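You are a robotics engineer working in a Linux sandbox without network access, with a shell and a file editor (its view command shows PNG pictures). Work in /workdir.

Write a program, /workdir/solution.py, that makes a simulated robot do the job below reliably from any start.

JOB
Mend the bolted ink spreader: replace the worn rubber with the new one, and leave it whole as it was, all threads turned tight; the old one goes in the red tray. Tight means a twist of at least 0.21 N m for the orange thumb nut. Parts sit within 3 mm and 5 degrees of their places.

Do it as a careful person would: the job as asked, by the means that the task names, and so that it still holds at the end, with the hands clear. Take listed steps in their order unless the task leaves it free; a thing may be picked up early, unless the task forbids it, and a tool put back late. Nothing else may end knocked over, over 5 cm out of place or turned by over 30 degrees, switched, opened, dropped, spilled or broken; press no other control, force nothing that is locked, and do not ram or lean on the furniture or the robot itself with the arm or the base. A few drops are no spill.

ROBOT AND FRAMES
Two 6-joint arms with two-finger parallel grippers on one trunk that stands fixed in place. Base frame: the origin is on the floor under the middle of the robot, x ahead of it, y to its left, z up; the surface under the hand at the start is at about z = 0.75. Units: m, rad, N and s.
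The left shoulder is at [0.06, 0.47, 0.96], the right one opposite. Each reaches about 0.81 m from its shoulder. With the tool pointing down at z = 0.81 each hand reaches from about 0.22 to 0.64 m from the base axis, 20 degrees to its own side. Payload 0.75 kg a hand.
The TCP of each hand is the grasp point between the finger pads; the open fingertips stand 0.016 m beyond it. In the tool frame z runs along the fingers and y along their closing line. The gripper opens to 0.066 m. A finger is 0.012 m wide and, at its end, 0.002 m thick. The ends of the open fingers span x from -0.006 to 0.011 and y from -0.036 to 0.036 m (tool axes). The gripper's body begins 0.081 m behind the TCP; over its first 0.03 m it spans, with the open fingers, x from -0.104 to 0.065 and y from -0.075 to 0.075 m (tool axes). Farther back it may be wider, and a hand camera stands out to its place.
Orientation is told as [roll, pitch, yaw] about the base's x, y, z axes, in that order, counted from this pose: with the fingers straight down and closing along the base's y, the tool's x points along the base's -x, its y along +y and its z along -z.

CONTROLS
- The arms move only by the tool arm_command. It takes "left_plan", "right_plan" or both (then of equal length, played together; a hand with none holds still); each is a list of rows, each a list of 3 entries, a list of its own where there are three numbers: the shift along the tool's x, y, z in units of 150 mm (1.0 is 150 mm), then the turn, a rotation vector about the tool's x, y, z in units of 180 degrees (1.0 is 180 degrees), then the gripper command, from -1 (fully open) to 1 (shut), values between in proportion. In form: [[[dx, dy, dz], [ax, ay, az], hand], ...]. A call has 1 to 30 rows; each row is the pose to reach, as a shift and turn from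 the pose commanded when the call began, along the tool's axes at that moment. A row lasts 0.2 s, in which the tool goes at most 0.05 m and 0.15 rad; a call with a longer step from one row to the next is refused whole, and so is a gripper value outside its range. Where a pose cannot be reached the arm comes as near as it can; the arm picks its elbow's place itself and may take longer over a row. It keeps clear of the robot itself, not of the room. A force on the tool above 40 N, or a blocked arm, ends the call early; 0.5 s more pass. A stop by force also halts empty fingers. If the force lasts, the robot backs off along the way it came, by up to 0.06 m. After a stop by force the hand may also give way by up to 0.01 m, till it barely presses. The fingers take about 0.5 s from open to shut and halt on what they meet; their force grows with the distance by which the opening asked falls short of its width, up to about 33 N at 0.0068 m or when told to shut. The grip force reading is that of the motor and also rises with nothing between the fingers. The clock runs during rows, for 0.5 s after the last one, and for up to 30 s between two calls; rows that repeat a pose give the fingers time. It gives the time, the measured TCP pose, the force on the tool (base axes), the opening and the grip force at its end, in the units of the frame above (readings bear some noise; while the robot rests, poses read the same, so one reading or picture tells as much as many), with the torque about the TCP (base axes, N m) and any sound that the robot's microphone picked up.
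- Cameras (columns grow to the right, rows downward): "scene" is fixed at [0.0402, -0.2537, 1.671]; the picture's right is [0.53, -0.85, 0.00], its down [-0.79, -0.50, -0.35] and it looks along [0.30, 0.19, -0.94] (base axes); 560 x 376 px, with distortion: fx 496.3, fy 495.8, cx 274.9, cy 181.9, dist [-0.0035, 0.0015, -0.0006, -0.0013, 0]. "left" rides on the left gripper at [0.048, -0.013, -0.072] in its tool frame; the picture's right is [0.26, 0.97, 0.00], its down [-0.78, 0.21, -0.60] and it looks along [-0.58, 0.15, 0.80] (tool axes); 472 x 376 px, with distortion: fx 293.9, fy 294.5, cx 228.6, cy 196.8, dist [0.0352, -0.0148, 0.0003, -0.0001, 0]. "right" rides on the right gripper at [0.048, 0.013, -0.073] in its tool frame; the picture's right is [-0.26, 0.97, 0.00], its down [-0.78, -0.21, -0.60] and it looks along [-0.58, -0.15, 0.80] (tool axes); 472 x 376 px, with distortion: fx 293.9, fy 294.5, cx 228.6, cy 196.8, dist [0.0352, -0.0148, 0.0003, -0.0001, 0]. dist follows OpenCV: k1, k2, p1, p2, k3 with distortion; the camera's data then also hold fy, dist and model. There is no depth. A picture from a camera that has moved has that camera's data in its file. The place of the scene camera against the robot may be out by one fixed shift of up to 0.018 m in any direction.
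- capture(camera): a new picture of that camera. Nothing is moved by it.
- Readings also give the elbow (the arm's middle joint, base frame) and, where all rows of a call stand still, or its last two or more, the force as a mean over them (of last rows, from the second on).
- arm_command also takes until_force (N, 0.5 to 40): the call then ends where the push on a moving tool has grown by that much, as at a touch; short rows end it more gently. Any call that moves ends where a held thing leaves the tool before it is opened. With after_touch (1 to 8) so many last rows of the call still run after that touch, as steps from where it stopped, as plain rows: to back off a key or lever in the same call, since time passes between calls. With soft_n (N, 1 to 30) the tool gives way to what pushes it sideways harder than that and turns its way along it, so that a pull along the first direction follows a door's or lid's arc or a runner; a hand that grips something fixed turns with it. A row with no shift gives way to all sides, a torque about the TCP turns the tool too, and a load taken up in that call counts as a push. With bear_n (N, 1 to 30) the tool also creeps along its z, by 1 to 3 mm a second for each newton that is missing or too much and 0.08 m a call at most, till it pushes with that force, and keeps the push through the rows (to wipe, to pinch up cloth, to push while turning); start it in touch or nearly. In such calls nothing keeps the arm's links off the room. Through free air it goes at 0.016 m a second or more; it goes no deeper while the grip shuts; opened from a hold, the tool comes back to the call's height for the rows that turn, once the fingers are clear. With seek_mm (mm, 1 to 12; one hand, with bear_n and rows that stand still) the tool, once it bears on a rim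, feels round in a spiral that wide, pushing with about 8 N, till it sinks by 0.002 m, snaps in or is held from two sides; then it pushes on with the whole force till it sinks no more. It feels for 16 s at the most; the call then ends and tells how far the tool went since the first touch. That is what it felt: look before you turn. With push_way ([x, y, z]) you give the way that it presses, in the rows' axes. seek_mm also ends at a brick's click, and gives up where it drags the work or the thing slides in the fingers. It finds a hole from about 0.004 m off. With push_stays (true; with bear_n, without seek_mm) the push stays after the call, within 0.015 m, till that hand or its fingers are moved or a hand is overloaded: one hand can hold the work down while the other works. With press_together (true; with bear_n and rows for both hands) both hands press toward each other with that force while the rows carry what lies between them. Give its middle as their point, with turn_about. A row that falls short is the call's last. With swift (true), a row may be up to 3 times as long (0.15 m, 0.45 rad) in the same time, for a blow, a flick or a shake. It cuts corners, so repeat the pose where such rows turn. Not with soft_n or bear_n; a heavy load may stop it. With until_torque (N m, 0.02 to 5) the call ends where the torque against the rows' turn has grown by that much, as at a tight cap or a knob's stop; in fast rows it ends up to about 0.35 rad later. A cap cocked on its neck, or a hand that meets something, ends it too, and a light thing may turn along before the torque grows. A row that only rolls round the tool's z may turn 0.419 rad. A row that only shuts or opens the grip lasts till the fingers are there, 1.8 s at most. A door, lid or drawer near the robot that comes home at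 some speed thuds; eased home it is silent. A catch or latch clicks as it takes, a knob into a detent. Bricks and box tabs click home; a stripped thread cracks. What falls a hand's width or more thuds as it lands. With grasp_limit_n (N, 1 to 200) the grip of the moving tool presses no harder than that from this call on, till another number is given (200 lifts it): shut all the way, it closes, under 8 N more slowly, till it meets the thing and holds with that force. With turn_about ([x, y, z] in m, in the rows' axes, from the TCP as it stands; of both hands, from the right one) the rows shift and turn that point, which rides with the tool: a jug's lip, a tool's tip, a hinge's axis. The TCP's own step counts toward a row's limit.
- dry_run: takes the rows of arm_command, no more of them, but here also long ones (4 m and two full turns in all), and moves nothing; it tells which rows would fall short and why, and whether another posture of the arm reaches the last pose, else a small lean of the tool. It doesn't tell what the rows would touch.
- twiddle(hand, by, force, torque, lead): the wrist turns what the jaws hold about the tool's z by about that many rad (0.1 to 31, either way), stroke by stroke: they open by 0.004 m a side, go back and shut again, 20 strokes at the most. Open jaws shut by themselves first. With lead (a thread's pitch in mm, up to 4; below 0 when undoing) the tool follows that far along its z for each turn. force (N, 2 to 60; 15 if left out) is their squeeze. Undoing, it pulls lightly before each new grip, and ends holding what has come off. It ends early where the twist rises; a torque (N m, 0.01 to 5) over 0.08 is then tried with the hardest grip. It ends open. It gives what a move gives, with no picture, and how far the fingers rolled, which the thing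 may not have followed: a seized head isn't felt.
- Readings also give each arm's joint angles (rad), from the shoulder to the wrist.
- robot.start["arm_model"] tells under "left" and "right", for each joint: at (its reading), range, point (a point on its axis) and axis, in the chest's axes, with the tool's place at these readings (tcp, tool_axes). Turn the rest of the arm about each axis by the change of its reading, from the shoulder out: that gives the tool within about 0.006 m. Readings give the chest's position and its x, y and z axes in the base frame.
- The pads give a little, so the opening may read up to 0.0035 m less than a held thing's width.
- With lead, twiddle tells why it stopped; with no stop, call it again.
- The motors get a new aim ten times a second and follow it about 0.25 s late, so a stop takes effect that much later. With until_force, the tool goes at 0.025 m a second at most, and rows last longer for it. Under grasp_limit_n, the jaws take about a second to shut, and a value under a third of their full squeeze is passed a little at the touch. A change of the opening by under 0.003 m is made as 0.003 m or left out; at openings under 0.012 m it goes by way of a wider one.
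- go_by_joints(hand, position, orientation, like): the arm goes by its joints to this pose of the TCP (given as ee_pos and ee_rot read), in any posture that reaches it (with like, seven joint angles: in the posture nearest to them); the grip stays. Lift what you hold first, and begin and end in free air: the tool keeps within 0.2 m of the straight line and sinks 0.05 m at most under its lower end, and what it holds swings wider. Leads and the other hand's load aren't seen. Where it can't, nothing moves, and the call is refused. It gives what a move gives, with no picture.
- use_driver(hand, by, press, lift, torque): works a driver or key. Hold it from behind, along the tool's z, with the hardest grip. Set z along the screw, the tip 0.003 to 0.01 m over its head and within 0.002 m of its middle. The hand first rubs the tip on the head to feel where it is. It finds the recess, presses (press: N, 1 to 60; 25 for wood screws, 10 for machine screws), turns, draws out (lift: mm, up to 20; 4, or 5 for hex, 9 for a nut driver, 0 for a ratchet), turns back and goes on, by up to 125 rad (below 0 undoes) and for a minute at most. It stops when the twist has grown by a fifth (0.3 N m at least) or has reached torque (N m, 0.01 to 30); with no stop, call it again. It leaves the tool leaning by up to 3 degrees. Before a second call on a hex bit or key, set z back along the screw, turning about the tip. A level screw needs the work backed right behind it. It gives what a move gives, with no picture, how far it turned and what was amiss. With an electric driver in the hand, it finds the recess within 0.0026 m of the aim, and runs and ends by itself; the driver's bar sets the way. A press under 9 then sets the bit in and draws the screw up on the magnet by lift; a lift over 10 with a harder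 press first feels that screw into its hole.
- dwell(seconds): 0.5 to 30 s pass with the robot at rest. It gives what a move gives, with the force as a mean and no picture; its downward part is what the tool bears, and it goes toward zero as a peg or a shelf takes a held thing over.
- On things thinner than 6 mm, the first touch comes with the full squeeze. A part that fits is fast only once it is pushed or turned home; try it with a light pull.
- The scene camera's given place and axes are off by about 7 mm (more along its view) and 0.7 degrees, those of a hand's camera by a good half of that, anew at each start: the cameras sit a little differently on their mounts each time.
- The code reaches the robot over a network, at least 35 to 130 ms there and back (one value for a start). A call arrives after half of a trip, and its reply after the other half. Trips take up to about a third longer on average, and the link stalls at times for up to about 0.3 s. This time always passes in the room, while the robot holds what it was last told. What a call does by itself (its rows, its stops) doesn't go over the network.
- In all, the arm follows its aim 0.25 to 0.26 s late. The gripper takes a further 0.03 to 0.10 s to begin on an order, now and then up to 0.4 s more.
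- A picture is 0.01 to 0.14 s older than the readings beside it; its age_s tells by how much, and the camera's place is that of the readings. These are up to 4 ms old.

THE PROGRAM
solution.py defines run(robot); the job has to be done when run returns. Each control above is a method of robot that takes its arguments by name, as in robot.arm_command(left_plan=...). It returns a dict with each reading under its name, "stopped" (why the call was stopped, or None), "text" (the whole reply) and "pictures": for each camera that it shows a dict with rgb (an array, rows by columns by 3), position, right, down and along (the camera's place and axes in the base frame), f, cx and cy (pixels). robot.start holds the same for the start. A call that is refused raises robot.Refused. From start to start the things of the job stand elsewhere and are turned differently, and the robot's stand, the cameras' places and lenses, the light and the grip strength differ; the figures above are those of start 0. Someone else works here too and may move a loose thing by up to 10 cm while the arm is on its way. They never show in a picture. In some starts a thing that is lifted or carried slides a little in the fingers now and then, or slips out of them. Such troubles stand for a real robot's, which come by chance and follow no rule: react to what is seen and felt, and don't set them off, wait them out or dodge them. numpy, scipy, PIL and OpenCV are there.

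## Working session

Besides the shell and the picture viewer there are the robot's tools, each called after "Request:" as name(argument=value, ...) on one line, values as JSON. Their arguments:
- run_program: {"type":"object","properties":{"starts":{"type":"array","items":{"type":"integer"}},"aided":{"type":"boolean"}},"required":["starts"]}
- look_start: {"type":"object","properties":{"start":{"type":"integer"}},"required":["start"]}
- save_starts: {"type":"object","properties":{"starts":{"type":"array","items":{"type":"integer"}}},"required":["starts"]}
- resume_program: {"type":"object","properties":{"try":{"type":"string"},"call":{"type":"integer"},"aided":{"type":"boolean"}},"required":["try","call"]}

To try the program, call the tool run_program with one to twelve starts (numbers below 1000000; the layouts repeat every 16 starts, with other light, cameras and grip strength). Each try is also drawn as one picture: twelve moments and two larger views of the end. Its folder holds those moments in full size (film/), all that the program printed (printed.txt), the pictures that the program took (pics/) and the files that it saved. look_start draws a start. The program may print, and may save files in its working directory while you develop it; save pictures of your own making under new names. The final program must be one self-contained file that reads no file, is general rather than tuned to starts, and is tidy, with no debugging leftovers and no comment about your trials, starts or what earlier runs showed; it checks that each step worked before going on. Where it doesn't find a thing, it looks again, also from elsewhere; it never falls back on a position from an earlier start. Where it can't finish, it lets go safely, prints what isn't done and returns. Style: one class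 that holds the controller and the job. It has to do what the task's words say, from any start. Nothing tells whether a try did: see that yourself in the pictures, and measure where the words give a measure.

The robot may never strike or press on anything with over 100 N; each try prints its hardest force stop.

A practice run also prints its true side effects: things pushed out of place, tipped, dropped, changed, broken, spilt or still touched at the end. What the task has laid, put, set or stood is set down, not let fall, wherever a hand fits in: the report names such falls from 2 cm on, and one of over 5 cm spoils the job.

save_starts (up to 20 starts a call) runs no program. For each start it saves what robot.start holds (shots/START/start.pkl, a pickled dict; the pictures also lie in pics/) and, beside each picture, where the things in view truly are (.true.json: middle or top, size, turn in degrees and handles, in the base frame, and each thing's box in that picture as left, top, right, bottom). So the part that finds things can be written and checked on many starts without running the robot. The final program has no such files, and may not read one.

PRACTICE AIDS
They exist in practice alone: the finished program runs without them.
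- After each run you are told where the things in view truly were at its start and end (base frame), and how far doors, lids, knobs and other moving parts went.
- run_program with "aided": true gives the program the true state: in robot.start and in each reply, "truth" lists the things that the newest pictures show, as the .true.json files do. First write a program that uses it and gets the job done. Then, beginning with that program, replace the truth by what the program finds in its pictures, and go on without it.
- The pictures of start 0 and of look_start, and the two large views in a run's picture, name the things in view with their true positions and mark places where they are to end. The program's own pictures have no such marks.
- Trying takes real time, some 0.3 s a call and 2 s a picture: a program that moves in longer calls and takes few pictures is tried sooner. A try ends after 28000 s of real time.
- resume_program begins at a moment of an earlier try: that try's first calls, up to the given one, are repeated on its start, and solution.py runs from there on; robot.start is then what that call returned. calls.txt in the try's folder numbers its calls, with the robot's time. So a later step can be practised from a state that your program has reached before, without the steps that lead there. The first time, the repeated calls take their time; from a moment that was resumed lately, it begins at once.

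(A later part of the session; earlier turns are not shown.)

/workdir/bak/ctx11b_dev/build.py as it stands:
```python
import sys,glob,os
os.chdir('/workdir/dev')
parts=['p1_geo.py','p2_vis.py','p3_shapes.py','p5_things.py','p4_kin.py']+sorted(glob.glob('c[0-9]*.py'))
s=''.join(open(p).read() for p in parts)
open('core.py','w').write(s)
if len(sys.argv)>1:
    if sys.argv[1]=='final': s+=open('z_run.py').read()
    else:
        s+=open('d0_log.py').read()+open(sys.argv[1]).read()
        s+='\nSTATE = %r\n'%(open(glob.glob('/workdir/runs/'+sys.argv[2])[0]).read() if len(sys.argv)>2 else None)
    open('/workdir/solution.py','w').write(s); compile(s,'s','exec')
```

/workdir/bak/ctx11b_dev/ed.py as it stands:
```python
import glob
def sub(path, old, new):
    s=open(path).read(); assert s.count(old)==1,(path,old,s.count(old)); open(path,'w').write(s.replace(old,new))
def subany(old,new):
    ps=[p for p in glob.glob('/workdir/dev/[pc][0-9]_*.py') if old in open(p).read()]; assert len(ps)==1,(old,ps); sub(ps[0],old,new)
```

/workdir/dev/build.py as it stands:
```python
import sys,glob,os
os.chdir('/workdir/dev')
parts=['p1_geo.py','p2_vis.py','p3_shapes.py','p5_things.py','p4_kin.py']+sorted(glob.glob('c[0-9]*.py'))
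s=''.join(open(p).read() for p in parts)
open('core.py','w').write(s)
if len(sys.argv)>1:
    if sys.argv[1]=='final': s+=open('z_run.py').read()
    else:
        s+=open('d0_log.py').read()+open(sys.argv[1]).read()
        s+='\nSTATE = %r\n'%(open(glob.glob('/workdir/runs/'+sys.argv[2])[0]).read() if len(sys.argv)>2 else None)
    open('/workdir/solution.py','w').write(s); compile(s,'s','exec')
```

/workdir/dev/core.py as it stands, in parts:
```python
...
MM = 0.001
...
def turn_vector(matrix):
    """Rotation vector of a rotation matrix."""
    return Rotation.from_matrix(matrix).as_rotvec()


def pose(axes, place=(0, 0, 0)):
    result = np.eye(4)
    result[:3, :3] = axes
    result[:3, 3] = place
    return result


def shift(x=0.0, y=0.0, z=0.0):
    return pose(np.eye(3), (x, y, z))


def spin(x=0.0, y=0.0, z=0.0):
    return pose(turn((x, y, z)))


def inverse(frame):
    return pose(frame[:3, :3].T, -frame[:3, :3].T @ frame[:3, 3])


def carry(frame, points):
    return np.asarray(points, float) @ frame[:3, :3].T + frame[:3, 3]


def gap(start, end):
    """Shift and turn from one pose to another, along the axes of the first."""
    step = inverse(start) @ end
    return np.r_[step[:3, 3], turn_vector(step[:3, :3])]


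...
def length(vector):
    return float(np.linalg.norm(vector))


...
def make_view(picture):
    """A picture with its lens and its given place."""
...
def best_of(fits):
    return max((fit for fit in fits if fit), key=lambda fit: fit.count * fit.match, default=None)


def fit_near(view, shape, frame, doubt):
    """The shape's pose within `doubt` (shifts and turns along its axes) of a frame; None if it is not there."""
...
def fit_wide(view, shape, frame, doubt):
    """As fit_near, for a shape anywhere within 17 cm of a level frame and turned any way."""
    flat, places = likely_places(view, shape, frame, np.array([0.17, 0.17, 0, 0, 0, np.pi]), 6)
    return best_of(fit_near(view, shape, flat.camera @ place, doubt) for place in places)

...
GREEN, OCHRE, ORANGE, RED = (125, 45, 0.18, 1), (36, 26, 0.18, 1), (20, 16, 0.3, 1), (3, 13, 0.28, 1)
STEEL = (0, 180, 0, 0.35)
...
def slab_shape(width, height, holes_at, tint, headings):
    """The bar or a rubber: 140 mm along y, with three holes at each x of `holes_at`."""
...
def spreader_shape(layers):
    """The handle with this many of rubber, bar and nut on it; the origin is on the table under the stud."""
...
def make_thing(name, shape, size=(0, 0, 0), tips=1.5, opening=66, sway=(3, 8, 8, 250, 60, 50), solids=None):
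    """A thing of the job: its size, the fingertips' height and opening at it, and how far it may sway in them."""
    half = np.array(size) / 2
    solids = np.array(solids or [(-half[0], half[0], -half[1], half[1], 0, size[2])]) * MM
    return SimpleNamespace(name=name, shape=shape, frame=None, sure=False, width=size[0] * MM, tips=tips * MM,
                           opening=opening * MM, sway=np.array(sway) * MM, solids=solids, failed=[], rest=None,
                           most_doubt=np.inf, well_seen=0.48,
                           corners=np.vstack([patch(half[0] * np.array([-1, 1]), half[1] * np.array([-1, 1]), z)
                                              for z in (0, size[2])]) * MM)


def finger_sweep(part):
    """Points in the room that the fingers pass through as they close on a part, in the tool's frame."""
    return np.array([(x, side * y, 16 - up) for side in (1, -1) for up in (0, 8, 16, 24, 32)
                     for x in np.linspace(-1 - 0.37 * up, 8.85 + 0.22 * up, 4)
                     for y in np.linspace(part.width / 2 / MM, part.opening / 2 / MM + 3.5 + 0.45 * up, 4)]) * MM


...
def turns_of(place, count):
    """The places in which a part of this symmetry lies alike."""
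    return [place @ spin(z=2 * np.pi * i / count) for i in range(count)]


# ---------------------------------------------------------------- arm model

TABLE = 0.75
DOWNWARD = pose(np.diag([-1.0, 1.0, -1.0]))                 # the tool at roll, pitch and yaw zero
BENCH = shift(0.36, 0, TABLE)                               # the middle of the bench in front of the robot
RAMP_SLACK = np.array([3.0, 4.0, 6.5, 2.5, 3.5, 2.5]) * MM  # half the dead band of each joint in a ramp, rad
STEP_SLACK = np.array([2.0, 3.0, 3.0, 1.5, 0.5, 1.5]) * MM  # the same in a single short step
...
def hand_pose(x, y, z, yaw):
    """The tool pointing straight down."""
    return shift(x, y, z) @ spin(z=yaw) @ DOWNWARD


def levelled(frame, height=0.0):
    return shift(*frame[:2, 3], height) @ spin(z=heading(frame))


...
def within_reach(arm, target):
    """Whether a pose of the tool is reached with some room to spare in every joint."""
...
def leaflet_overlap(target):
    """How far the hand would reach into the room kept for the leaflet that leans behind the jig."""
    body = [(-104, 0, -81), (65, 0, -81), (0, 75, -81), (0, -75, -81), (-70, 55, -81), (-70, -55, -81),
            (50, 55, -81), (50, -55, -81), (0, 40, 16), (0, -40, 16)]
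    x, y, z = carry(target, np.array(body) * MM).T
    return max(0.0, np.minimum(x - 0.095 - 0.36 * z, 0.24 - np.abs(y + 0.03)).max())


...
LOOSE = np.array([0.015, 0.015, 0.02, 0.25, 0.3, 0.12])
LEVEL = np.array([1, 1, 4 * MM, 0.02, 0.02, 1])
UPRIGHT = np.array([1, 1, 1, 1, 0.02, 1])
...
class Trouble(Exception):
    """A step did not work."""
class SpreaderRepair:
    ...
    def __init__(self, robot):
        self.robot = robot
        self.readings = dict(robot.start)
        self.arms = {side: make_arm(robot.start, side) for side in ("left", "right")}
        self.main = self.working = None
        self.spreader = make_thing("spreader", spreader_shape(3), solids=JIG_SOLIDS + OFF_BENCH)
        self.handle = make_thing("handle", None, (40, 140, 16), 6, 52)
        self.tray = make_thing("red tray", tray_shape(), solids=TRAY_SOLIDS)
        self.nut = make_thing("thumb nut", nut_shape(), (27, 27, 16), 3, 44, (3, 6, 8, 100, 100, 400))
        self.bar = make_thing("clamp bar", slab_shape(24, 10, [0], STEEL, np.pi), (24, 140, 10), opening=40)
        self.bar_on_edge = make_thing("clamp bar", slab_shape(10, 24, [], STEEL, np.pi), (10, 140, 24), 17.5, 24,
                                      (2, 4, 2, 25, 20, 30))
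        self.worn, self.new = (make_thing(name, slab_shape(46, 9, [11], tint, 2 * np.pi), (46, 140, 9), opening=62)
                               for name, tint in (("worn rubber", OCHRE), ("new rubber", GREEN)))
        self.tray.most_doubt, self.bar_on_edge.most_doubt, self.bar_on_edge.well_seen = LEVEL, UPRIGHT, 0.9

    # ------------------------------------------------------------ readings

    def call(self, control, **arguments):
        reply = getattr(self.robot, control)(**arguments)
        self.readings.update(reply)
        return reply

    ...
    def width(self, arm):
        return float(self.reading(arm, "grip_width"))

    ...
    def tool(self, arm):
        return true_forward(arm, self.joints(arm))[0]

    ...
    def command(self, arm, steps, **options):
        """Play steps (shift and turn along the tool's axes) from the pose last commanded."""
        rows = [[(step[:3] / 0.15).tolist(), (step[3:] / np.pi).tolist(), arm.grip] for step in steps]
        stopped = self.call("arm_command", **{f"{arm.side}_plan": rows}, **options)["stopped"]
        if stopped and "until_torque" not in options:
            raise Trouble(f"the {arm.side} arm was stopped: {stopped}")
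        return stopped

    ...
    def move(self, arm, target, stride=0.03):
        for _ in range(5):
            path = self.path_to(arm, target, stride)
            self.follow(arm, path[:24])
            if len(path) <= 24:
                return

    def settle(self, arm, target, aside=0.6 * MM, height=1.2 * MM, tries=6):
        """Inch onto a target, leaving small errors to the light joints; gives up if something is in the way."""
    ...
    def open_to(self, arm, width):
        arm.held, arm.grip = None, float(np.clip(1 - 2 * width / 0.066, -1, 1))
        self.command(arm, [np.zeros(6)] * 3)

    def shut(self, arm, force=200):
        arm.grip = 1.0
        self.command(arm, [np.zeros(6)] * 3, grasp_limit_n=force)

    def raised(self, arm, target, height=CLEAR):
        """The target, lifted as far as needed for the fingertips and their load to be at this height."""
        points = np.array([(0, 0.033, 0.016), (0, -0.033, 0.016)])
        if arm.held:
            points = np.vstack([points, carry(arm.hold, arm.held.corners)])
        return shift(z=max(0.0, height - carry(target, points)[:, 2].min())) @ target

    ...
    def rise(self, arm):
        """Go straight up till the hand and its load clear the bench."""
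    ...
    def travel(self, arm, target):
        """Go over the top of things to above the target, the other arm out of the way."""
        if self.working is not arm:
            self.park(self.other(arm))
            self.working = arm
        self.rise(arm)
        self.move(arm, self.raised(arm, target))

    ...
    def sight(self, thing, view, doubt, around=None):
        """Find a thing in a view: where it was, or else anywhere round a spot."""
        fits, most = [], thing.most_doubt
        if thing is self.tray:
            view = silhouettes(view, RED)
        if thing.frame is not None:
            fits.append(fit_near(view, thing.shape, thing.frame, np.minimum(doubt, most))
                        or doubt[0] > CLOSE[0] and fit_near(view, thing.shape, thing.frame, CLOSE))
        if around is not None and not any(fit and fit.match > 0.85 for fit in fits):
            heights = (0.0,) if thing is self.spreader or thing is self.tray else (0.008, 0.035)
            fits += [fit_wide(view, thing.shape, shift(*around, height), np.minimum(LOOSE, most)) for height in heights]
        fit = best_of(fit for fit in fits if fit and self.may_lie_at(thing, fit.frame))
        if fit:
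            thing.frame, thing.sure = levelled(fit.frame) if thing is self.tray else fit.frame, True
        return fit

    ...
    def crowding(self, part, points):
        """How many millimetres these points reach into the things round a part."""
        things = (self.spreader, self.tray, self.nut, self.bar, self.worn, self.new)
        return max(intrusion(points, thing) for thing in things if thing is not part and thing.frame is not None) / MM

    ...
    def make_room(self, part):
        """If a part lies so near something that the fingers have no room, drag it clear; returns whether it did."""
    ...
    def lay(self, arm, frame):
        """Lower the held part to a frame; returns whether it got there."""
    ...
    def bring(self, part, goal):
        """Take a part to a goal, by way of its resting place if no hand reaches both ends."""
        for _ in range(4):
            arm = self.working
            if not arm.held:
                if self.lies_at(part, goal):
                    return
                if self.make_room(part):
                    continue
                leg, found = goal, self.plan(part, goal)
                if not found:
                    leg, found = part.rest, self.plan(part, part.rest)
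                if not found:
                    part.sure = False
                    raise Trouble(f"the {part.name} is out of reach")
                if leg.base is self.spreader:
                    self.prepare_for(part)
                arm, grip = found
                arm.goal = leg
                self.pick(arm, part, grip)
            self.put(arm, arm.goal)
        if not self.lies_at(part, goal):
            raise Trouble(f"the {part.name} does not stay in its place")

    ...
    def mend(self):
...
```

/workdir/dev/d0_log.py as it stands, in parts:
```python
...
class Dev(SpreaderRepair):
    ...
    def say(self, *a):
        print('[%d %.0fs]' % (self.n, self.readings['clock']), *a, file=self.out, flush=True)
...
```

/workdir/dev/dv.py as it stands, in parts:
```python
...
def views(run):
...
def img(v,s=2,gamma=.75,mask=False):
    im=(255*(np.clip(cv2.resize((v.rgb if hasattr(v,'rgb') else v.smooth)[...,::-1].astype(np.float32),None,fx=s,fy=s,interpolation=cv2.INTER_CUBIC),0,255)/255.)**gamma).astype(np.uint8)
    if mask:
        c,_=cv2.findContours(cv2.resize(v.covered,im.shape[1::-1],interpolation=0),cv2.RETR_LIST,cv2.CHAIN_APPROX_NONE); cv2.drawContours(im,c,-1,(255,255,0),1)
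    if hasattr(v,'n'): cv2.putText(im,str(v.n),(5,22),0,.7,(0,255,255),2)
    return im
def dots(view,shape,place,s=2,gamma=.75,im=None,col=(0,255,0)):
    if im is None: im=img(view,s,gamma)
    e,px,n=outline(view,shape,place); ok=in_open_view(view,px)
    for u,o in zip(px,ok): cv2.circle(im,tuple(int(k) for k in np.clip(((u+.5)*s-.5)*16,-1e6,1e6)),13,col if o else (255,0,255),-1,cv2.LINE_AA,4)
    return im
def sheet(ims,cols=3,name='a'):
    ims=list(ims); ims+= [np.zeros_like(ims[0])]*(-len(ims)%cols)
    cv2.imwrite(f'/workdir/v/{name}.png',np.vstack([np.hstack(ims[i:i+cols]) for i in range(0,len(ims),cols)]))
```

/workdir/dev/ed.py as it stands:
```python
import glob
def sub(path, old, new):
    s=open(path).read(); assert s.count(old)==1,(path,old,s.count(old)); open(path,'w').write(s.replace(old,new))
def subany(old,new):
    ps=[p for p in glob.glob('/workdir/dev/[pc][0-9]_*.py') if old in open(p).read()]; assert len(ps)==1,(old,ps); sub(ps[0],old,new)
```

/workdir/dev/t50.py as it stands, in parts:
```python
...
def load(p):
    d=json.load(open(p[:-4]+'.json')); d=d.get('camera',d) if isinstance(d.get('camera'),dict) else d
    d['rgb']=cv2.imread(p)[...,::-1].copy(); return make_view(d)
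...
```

```bash
cd /workdir; nproc; ls dev/t*.py | wc -l; ls -t dev | head -12; cat dev/dv.py | head -60; cat runs/044_start179/pics/198_left.json; grep -n "def " dev/p5_things.py dev/c2_look.py dev/c3_hand.py
```

```text
2
55
core.py
e29.py
c4_job.py
t53.py
p4_kin.py
t52.py
e28.py
d0_log.py
c3_hand.py
c1_arm.py
e27.py
t51.py
import pickle,glob,os,sys
exec(open('/workdir/dev/core.py').read())
np.set_printoptions(precision=2, suppress=True, linewidth=170)
def load(run):
    return pickle.load(open(glob.glob(f'/workdir/runs/{run}*/log.pkl')[0],'rb'))
def views(run):
    out={}
    for n,c,k,r in load(run):
        if c=='capture':
            v=make_view(r['picture']); v.rgb=r['picture']['rgb']; v.n=n; v.truth=r.get('truth'); v.given=v.camera.copy()
            if 'state' in r:
                s=r['state']; v.__dict__.update(s); v.covered=np.unpackbits(s['covered'])[:376*472].reshape(376,472).copy()
            out[n]=v
    return out
def img(v,s=2,gamma=.75,mask=False):
    im=(255*(np.clip(cv2.resize((v.rgb if hasattr(v,'rgb') else v.smooth)[...,::-1].astype(np.float32),None,fx=s,fy=s,interpolation=cv2.INTER_CUBIC),0,255)/255.)**gamma).astype(np.uint8)
    if mask:
        c,_=cv2.findContours(cv2.resize(v.covered,im.shape[1::-1],interpolation=0),cv2.RETR_LIST,cv2.CHAIN_APPROX_NONE); cv2.drawContours(im,c,-1,(255,255,0),1)
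    if hasattr(v,'n'): cv2.putText(im,str(v.n),(5,22),0,.7,(0,255,255),2)
    return im
def dots(view,shape,place,s=2,gamma=.75,im=None,col=(0,255,0)):
    if im is None: im=img(view,s,gamma)
    e,px,n=outline(view,shape,place); ok=in_open_view(view,px)
    for u,o in zip(px,ok): cv2.circle(im,tuple(int(k) for k in np.clip(((u+.5)*s-.5)*16,-1e6,1e6)),13,col if o else (255,0,255),-1,cv2.LINE_AA,4)
    return im
def sheet(ims,cols=3,name='a'):
    ims=list(ims); ims+= [np.zeros_like(ims[0])]*(-len(ims)%cols)
    cv2.imwrite(f'/workdir/v/{name}.png',np.vstack([np.hstack(ims[i:i+cols]) for i in range(0,len(ims),cols)]))
{"position": [0.3322, 0.1177, 0.9643], "right": [0.9755, 0.2201, 0.0045], "down": [0.1704, -0.768, 0.6173], "along": [0.1392, -0.6015, -0.7867], "f": 293.9, "cx": 228.6, "cy": 196.8, "fy": 294.5, "dist": [0.0352, -0.0148, 0.0003, -0.0001, 0], "model": "radial", "age_s": 0.018}dev/p5_things.py:3:def finger_shape(width):
dev/p5_things.py:14:def finger_bodies(width):
dev/p5_things.py:29:def slab_shape(width, height, holes_at, tint, headings):
dev/p5_things.py:40:def squeezed(rubber, width):
dev/p5_things.py:45:def nut_shape():
dev/p5_things.py:52:def tray_shape():
dev/p5_things.py:61:def spreader_shape(layers):
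dev/p5_things.py:87:def make_thing(name, shape, size=(0, 0, 0), tips=1.5, opening=66, sway=(3, 8, 8, 250, 60, 50), solids=None):
dev/p5_things.py:98:def finger_sweep(part):
dev/p5_things.py:105:def intrusion(points, thing):
dev/p5_things.py:112:def make_goal(base, places, leeway, limit=np.inf):
dev/p5_things.py:117:def turns_of(place, count):
dev/c2_look.py:4:    def view_of(self, arm, picture):
dev/c2_look.py:19:    def look(self, arm):
dev/c2_look.py:32:    def sight(self, thing, view, doubt, around=None):
dev/c2_look.py:48:    def may_lie_at(self, thing, frame):
dev/c2_look.py:54:    def best_view(self, arm, marks, choices, used):
dev/c2_look.py:58:        def cost(choice):
dev/c2_look.py:68:    def viewpoint(self, arm, marks, height, used):
dev/c2_look.py:76:    def look_round(self, thing, spot, used):
dev/c2_look.py:88:    def seek(self, thing):
dev/c2_look.py:104:    def locate(self, thing):
dev/c2_look.py:108:    def survey(self):
dev/c2_look.py:121:    def take_bearings(self, arm):
dev/c2_look.py:143:    def find_bearings(self):
dev/c3_hand.py:4:    def crowding(self, part, points):
dev/c3_hand.py:9:    def grips(self, part, frame):
dev/c3_hand.py:19:    def drag(self, part, way):
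dev/c3_hand.py:35:    def make_room(self, part):
dev/c3_hand.py:37:        def cost(way):
dev/c3_hand.py:49:    def plan(self, part, goal):
dev/c3_hand.py:73:    def holds(self, arm, part):
dev/c3_hand.py:76:    def pick(self, arm, part, grip):
dev/c3_hand.py:109:    def take(self, arm, part):
dev/c3_hand.py:114:    def check_hold(self, arm):
dev/c3_hand.py:120:    def handiest(self, arm, goal):
dev/c3_hand.py:122:        def cost(place):
dev/c3_hand.py:129:    def face_goal(self, arm, base, place):
dev/c3_hand.py:155:    def lay(self, arm, frame):
dev/c3_hand.py:164:    def thread_on(self, arm, frame):
dev/c3_hand.py:175:    def let_go(self, arm):
dev/c3_hand.py:181:    def set_down(self, arm):
dev/c3_hand.py:187:    def put(self, arm, goal):
dev/c3_hand.py:198:    def lies_at(self, part, goal):
dev/c3_hand.py:204:    def bring(self, part, goal):
dev/c3_hand.py:228:    def bring_bar(self, goal):
dev/c3_hand.py:238:    def recover(self, arm):
```

```bash
cd /workdir/dev; cat > /tmp/ed1.py <<'EOF'
import sys; sys.path.insert(0,'/workdir/dev')
from ed import *
subany('''most_doubt=np.inf, well_seen=0.48,
''','''most_doubt=np.inf, well_seen=0.48, leanings=[],
''')
subany('''    return [place @ spin(z=2 * np.pi * i / count) for i in range(count)]
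''','''    return [place @ spin(z=2 * np.pi * i / count) for i in range(count)]


def leanings(slab, floor):
    """Poses in which a slab leans on the posts from either side, its lower edge at about this height."""
    return [side @ shift(-3 * MM - slab.width * np.cos(slope), 0, floor) @ spin(y=-slope) @ shift(x=slab.width / 2) @ way
            for side in turns_of(np.eye(4), 2) for slope in (0.7, 1.15)
            for way in turns_of(np.eye(4), round(slab.shape.headings / np.pi))]
''')
subany('''LEVEL = np.array([1, 1, 4 * MM''','''LEANING = np.array([0.012, 0.03, 0.012, 0.12, 0.3, 0.15])
LEVEL = np.array([1, 1, 4 * MM''')
subany('''self.bar_on_edge.well_seen = LEVEL, UPRIGHT, 0.9
''','''self.bar_on_edge.well_seen = LEVEL, UPRIGHT, 0.9
        self.bar.leanings, self.worn.leanings = leanings(self.bar, 0.032), leanings(self.worn, 0.018)
        self.new.leanings = self.worn.leanings
''')
subany('''np.minimum(LOOSE, most)) for height in heights]
''','''np.minimum(LOOSE, most)) for height in heights]
            if length(around) < 0.13:
                fits += [fit_near(view, thing.shape, frame, LEANING) for frame in thing.leanings]
''')
EOF
python3 /tmp/ed1.py; python3 build.py; cat > t54.py <<'EOF'
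from dv import *
import time, json
def things():
    bar = make_thing("clamp bar", slab_shape(24, 10, [0], STEEL, np.pi), (24, 140, 10), opening=40)
    worn, new = (make_thing(name, slab_shape(46, 9, [11], tint, 2 * np.pi), (46, 140, 9), opening=62) for name, tint in (("worn rubber", OCHRE), ("new rubber", GREEN)))
    bar.leanings=leanings(bar,.032); worn.leanings=new.leanings=leanings(worn,.018)
    return bar,worn,new
if __name__=='__main__':
  bar,worn,new=things()
  ims=[]
  for run,n0,n1,th in (('024_start36',158,200,worn),('029_start116',235,275,bar),('029_start117',217,270,bar)):
    V=views(run)
    for n,v in V.items():
        if n0<n<n1 and hasattr(v,'mount'):
            t=time.time(); fs=[fit_near(v,th.shape,f,LEANING) for f in th.leanings]; f=best_of(fs)
            print(run,n,'%.1fs'%(time.time()-t),[f and round(f.match,2) for f in fs], f and ('%.2f %.2f'%(f.match,f.share), f.frame[:3,3]*1000, np.degrees(turn_vector(f.frame[:3,:3]))))
            ims.append(cv2.resize(dots(v,th.shape,f.place,s=1) if f else img(v,1),(378,301)))
  sheet(ims[:20],5)
EOF
python3 t54.py
```

```text
024_start36 162 1.1s [np.float64(0.94), None, np.float64(0.78), None, None, None, None, None] ('0.94 0.80', array([-7.99, -0.95, 43.12]), array([  1.59, -43.93,   0.67]))
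024_start36 164 1.2s [np.float64(0.89), None, None, None, None, None, None, None] ('0.89 0.88', array([-7.72, -1.35, 42.8 ]), array([  1.66, -43.48,   0.72]))
024_start36 168 1.2s [np.float64(0.92), None, None, None, None, None, None, None] ('0.92 0.92', array([-7.51, -0.25, 42.76]), array([  1.72, -43.53,   0.4 ]))
024_start36 171 1.0s [np.float64(0.9), None, np.float64(0.7), None, None, None, None, None] ('0.90 0.87', array([-8.2 , -1.02, 42.82]), array([  1.06, -43.88,   0.8 ]))
024_start36 174 1.1s [None, None, None, None, None, None, None, None] None
024_start36 177 1.0s [np.float64(0.94), None, np.float64(0.94), None, None, None, None, None] ('0.94 0.59', array([-6.33,  0.09, 44.07]), array([  1.46, -43.73,   0.56]))
024_start36 180 1.3s [np.float64(0.93), None, None, None, None, None, None, None] ('0.93 0.90', array([-7.02, -0.33, 43.03]), array([  1.17, -43.78,   0.38]))
024_start36 186 1.2s [None, None, None, None, None, None, None, None] None
024_start36 188 1.2s [np.float64(0.87), None, None, None, None, None, None, None] ('0.87 0.82', array([-7.78, -0.12, 42.85]), array([  1.57, -43.28,   0.96]))
024_start36 191 1.0s [None, None, None, None, None, None, None, None] None
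024_start36 194 1.1s [np.float64(0.95), None, np.float64(0.95), None, None, None, None, None] ('0.95 0.74', array([-6.45,  0.1 , 43.35]), array([  1.7 , -43.52,   0.59]))
024_start36 196 1.1s [np.float64(0.96), np.float64(0.71), np.float64(0.76), None, None, None, None, None] ('0.96 0.62', array([-5.9 , -0.92, 43.49]), array([  1.31, -43.85,   0.22]))
029_start116 240 0.5s [None, None, None, None] None
029_start116 242 0.6s [None, None, None, None] None
029_start116 245 0.5s [None, None, None, None] None
029_start116 249 0.5s [None, None, None, None] None
029_start116 252 0.5s [None, None, None, None] None
029_start116 254 0.4s [None, None, None, None] None
029_start116 256 0.4s [np.float64(0.73), np.float64(0.73), None, None] ('0.73 0.47', array([-6.21, -1.64, 54.35]), array([ -2.63, -37.54,  -1.36]))
029_start116 258 0.4s [None, None, None, None] None
029_start116 262 0.3s [None, None, None, None] None
029_start116 265 0.3s [None, None, None, None] None
029_start116 268 0.3s [None, None, None, None] None
029_start116 271 0.3s [None, None, None, None] None
029_start116 274 0.4s [None, None, None, None] None
029_start117 221 0.6s [np.float64(0.88), None, None, None] ('0.88 0.60', array([-10.37,   8.88,  41.75]), array([  0.34, -47.62,  -0.69]))
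029_start117 223 0.5s [None, None, None, None] None
029_start117 227 0.4s [None, None, None, None] None
029_start117 230 0.4s [None, None, None, None] None
029_start117 232 0.4s [np.float64(0.9), np.float64(0.9), None, None] ('0.90 0.78', array([-11.44,   9.41,  43.54]), array([ -1.03, -44.08,  -1.11]))
029_start117 234 0.5s [None, None, None, None] None
029_start117 237 0.5s [np.float64(0.85), None, None, None] ('0.85 0.85', array([-10.44,   9.04,  41.16]), array([  0.  , -47.04,  -0.82]))
029_start117 240 0.3s [None, None, None, None] None
029_start117 243 0.3s [None, None, None, None] None
029_start117 246 0.3s [None, None, None, None] None
029_start117 249 0.3s [None, None, None, None] None
029_start117 251 0.5s [np.float64(0.91), np.float64(0.91), None, None] ('0.91 0.55', array([-10.6 ,  10.35,  44.36]), array([  0.79, -44.4 ,  -0.63]))
029_start117 254 0.5s [np.float64(0.74), None, None, None] ('0.74 0.74', array([-10.53,   5.68,  43.55]), array([ -0.35, -47.42,  -0.32]))
029_start117 257 0.3s [None, None, None, None] None
029_start117 261 0.4s [None, None, None, None] None
029_start117 265 0.3s [None, None, None, None] None
029_start117 268 0.2s [None, None, None, None] None
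```

View /workdir/v/a.png

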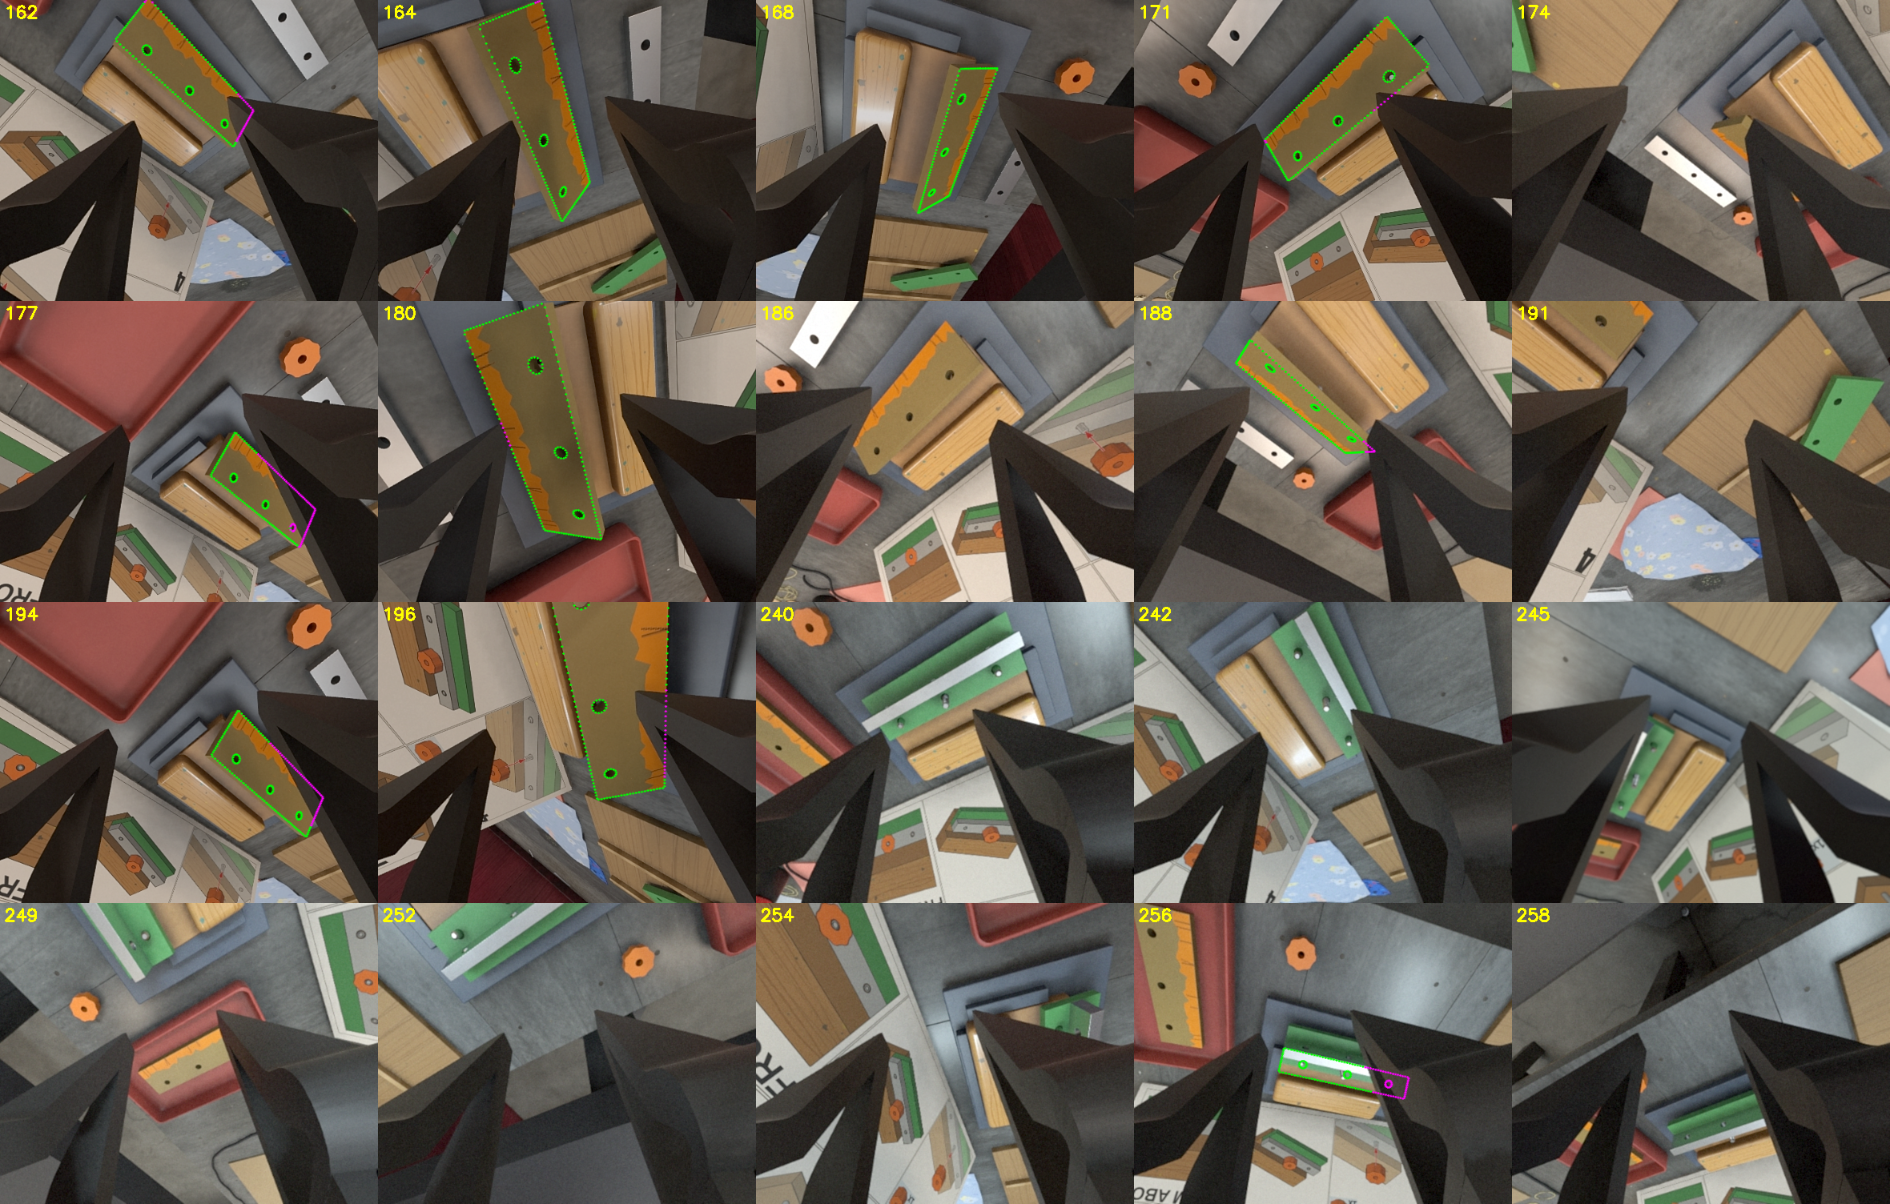

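```bash
cd /workdir; for r in 024_start36 029_start116 029_start117; do echo == $r; cat runs/$r/printed.txt | cut -c1-160 | head -30; done
```

```text
== 024_start36
95 dropped clamp bar (array([-72.,   9.,   5.]), 180)
106 the fingers do not get down beside the clamp bar
158 dropped worn rubber (array([-10.,  -1.,  46.]), 42)
164 the worn rubber is not where it was
180 the worn rubber is not where it was
240 dropped new rubber (array([-34.,  14.,  23.]), 18)
257 the right arm was stopped: stopped in row 5 (right hand): the held thing left the tool; the commanded pose is now the measured one
303 dropped clamp bar (array([-102.,   24.,    5.]), 180)
359 dropped thumb nut (array([-74., -67.,   8.]), 0)
The spreader is mended and the worn rubber lies in the red tray.
calls 470 clock 898.3 real 1661
== 029_start116
101 dropped clamp bar (array([-100.,   25.,    5.]), 0)
137 dropped worn rubber (array([ -34., -192.,    8.]), 0)
196 the clamp bar is not between the fingers
235 dropped clamp bar (array([-16.,  -1.,  46.]), 100)
The spreader is mended and the worn rubber lies in the red tray.
calls 465 clock 1007.3 real 2173
== 029_start117
66 dropped thumb nut (array([-100.,  -76.,    8.]), 0)
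139 dropped worn rubber (array([   0., -198.,    8.]), 0)
159 dropped new rubber (array([-73., 147.,  16.]), 2)
217 dropped clamp bar (array([-14.,  10.,  45.]), 46)
336 the clamp bar is nowhere to be seen
437 the clamp bar is nowhere to be seen
443 the clamp bar is not where it was
457 the fingers do not get down beside the clamp bar
467 the clamp bar is not where it was
473 the clamp bar is not where it was
480 the clamp bar is not where it was
504 the right arm was stopped: stopped in row 3 (right hand): the force on the tool passed its limit at 46 N (the readings are from after the stop); the c
557 dropped thumb nut (array([24., 52., 44.]), 24)
561 the thumb nut is out of reach
563 the thumb nut is out of reach
565 the thumb nut is out of reach
567 the thumb nut is out of reach
569 the thumb nut is out of reach
571 the thumb nut is out of reach
573 the thumb nut is out of reach
575 the thumb nut is out of reach
577 the thumb nut is out of reach
579 the thumb nut is out of reach
581 the thumb nut is out of reach
Not done: screw the thumb nut on tight; check the whole spreader
calls 583 clock 1575.7 real 2977
```

```bash
cd /workdir/dev; cat > /tmp/ed2.py <<'EOF'
import sys; sys.path.insert(0,'/workdir/dev')
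from ed import *
subany('''                fits += [fit_near(view, thing.shape, frame, LEANING) for frame in thing.leanings]
''','''                leaning = (fit_near(view, thing.shape, frame, LEANING) for frame in thing.leanings)
                fits += [fit for fit in leaning if fit and fit.match > 0.8]
''')
subany('''    def plan(self, part, goal):
''','''    def lay_flat(self, part):
        """Lift a slab that leans steeply by its upper edge, and tip it over at its resting place, the same face up."""
        slope = max(turns_of(part.frame @ shift(z=part.shape.top / 2), 2), key=lambda twin: twin[2, 0])
        upright = levelled(slope, slope[2, 3]) @ shift(x=max(0.0, part.width * slope[2, 2] - 0.0235))
        ends = [levelled(part.rest.base.frame @ place, 2 * MM) @ shift(x=-part.width / 2) @ spin(y=0.55)
                @ shift(z=part.width / 2) for place in part.rest.places]
        grips = [shift(y=along) @ hand_pose(0, 0, 0.016, yaw) @ shift(x=-3 * MM)
                 for along in np.arange(-6, 7) * 6 * MM for yaw in (np.pi / 2, -np.pi / 2)]
        sweep = finger_sweep(SimpleNamespace(width=part.shape.top, opening=part.opening))
        choices = [(abs(grip[1, 3]) / 0.02 + self.crowding(part, carry(upright @ grip, sweep))
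                    + 100 * leaflet_overlap(upright @ grip) + 0.1 * length(gap(upright, end)[3:])
                    + 0.3 * (arm is not self.working), arm, grip, end)
                   for arm in self.arms.values() for grip in grips for end in ends]
        part.sure = False
        for _, arm, grip, end in sorted(choices, key=lambda choice: choice[0]):
            if all(within_reach(arm, shift(z=rise) @ frame @ grip) for frame in (upright, end) for rise in (0, 0.06)):
                break
        else:
            raise Trouble(f"the {part.name} is out of reach")
        self.travel(arm, upright @ grip)
        self.open_to(arm, part.opening)
        self.settle(arm, self.raised(arm, upright @ grip), 1.5 * MM, 3 * MM)
        self.move(arm, upright @ grip, 7 * MM)
        self.settle(arm, upright @ grip, 1.5 * MM, 2 * MM, tries=2)
        self.shut(arm, 12)
        self.move(arm, shift(z=0.055) @ upright @ grip, 6 * MM)
        self.shut(arm)
        if self.width(arm) < 4 * MM:
            raise Trouble(f"the {part.name} was not gripped")
        arm.hold = inverse(grip)
        self.lay(arm, end)
        self.open_to(arm, self.width(arm) + 0.012)
        self.move(arm, self.tool(arm) @ shift(z=-0.035), 7 * MM)
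        self.open_to(arm, 0.066)
        part.frame = levelled(end, part.rest.places[0][2, 3])

    def plan(self, part, goal):
''')
subany('''                if self.make_room(part):
''','''                if part.leanings and abs(part.frame[2, 0]) > 0.55:
                    self.lay_flat(part)
                    continue
                if self.make_room(part):
''')
EOF
python3 /tmp/ed2.py; cat > e30.py <<'EOF'
# practice only: let slabs fall onto the posts, to exercise the recovery
class Enough(Exception): pass
def experiment(x):
    rng = np.random.default_rng(int(abs(x.robot.start['left_ee_pos'][0] * 1e4) + abs(x.robot.start['right_ee_pos'][1] * 1e7)) + 1)
    done, put, note, lay_flat = set(), x.put, x.note, x.lay_flat
    def truth(name):
        x.call('capture', camera='scene')
        T = [t for t in x.readings.get('truth') or [] if t['name'].endswith(name)]
        return T and ((np.array(T[0]['centre']) - x.S0) * 1000, T[0]['tilt'])
    def dropping(arm, goal):
        part = arm.held; key = (part.name, getattr(x, 'k', 0))
        if part.leanings and key not in done and rng.random() < 0.85:
            done.add(key)
            side = -1 if rng.random() < 0.75 else 1
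            off = side * (rng.uniform(4, 10) if part is x.bar else rng.uniform(5, 20))
            place = (x.bar_seat if part is x.bar else x.rubber_seat).places
            frames = [shift(off * MM, rng.uniform(-15, 15) * MM, 0.06) @ spin(z=rng.uniform(-.06, .06)) @ pose(p[:3, :3]) for p in place]
            frame = min(frames, key=lambda f: length(gap(x.tool(arm) @ arm.hold, f)[3:]))
            target = frame @ inverse(arm.hold)
            if within_reach(arm, target):
                x.travel(arm, target); x.move(arm, target, .01); x.settle(arm, target, 1 * MM, 2 * MM, tries=3)
                x.open_to(arm, 0.066); x.command(arm, [np.zeros(6)] * 3); arm.held = part; arm.grip = 1.0
                part.frame = levelled(x.tool(arm) @ arm.hold, 0.01); arm.held = None; arm.grip = -1.0
                x.rise(arm); x.move(arm, shift(z=0.03, y=0.1 if arm.side == 'left' else -0.1) @ x.tool(arm))
                info = truth(part.name)
                x.say('DROP', key, 'at', frame[:3, 3] * 1000, 'lies', info)
                raise Trouble('dropped %s %s' % (key[0], info))
        done.add(key)
        return put(arm, goal)
    def noted(e):
        note(e)
        if 'nowhere' in str(e):
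            x.lost = getattr(x, 'lost', 0) + 1
            raise Enough()
    def flat(part):
        x.say('LAY_FLAT', part.name, part.frame[:3, 3] * 1000, np.degrees(turn_vector(part.frame[:3, :3]))); x.mark('flat')
        lay_flat(part); info = truth(part.name); x.say('FLAT', info); print(x.n, 'laid flat', info)
    x.put, x.note, x.lay_flat = dropping, noted, flat
    mark = x.mark
    def marked(name):
        keep = {k: x.__dict__.pop(k) for k in ('put', 'note', 'lay_flat', 'mark')}
        mark(name); x.__dict__.update(keep)
    x.mark = marked
    try: x.mend()
    except Enough: print('gave up')
EOF
python3 build.py e30.py; awk 'length>120' core.py
```

```text
    return [side @ shift(-3 * MM - slab.width * np.cos(slope), 0, floor) @ spin(y=-slope) @ shift(x=slab.width / 2) @ way
```

```bash
cd /workdir/dev; cat > /tmp/ed3.py <<'EOF'
import sys; sys.path.insert(0,'/workdir/dev')
from ed import *
subany('''    return [side @ shift(-3 * MM - slab.width * np.cos(slope), 0, floor) @ spin(y=-slope) @ shift(x=slab.width / 2) @ way
            for side in turns_of(np.eye(4), 2) for slope in (0.7, 1.15)
            for way in turns_of(np.eye(4), round(slab.shape.headings / np.pi))]
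''','''    middles = [side @ shift(-3 * MM - slab.width * np.cos(slope), 0, floor) @ spin(y=-slope) @ shift(x=slab.width / 2)
               for side in turns_of(np.eye(4), 2) for slope in (0.7, 1.15)]
    return [frame for middle in middles for frame in turns_of(middle, round(slab.shape.headings / np.pi))]
''')
EOF
python3 /tmp/ed3.py; python3 build.py e30.py; awk 'length>120' core.py
cat > t55.py <<'EOF'
from t54 import *
bar,worn,new=things()
for f in new.leanings+bar.leanings: print(f[:3,3]*1000, f[:3,0], f[:3,2])
# the slip of 044/179: camera places as given, the spreader's place from the first look
import PIL.Image
run='/workdir/runs/044_start179/pics/'
def V(n):
    p=glob.glob(run+'%03d_*.json'%n)[0]; d=json.load(open(p)); d['rgb']=np.array(PIL.Image.open(p[:-4]+'png').convert('RGB')); v=make_view(d); v.rgb=d['rgb']; v.n=n; return v
sp=spreader_shape(0); v=V(180)
for n in (180,178,175):
    v=V(n); f=fit_wide(v,sp,shift(.36,0,.75),LOOSE)
    print(n, f and (f.match,f.frame[:3,3],np.degrees(turn_vector(f.frame[:3,:3]))))
EOF
python3 t55.py
```

```text
[-20.59   0.    32.82] [0.76 0.   0.64] [-0.64  0.    0.76]
[-20.59   0.    32.82] [-0.76  0.   -0.64] [-0.64  0.    0.76]
[-12.4    0.    38.99] [0.41 0.   0.91] [-0.91  0.    0.41]
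[-12.4    0.    38.99] [-0.41  0.   -0.91] [-0.91  0.    0.41]
[20.59 -0.   32.82] [-0.76  0.    0.64] [ 0.64 -0.    0.76]
[20.59 -0.   32.82] [ 0.76 -0.   -0.64] [ 0.64 -0.    0.76]
[12.4  -0.   38.99] [-0.41  0.    0.91] [ 0.91 -0.    0.41]
[12.4  -0.   38.99] [ 0.41 -0.   -0.91] [ 0.91 -0.    0.41]
[-12.18   0.    39.73] [0.76 0.   0.64] [-0.64  0.    0.76]
[-7.9   0.   42.95] [0.41 0.   0.91] [-0.91  0.    0.41]
[12.18 -0.   39.73] [-0.76  0.    0.64] [ 0.64 -0.    0.76]
[ 7.9  -0.   42.95] [-0.41  0.    0.91] [ 0.91 -0.    0.41]
180 None
178 (np.float64(0.819912199296939), array([0.35, 0.03, 0.75]), array([-1.47, -0.55, -2.43]))
175 None
```

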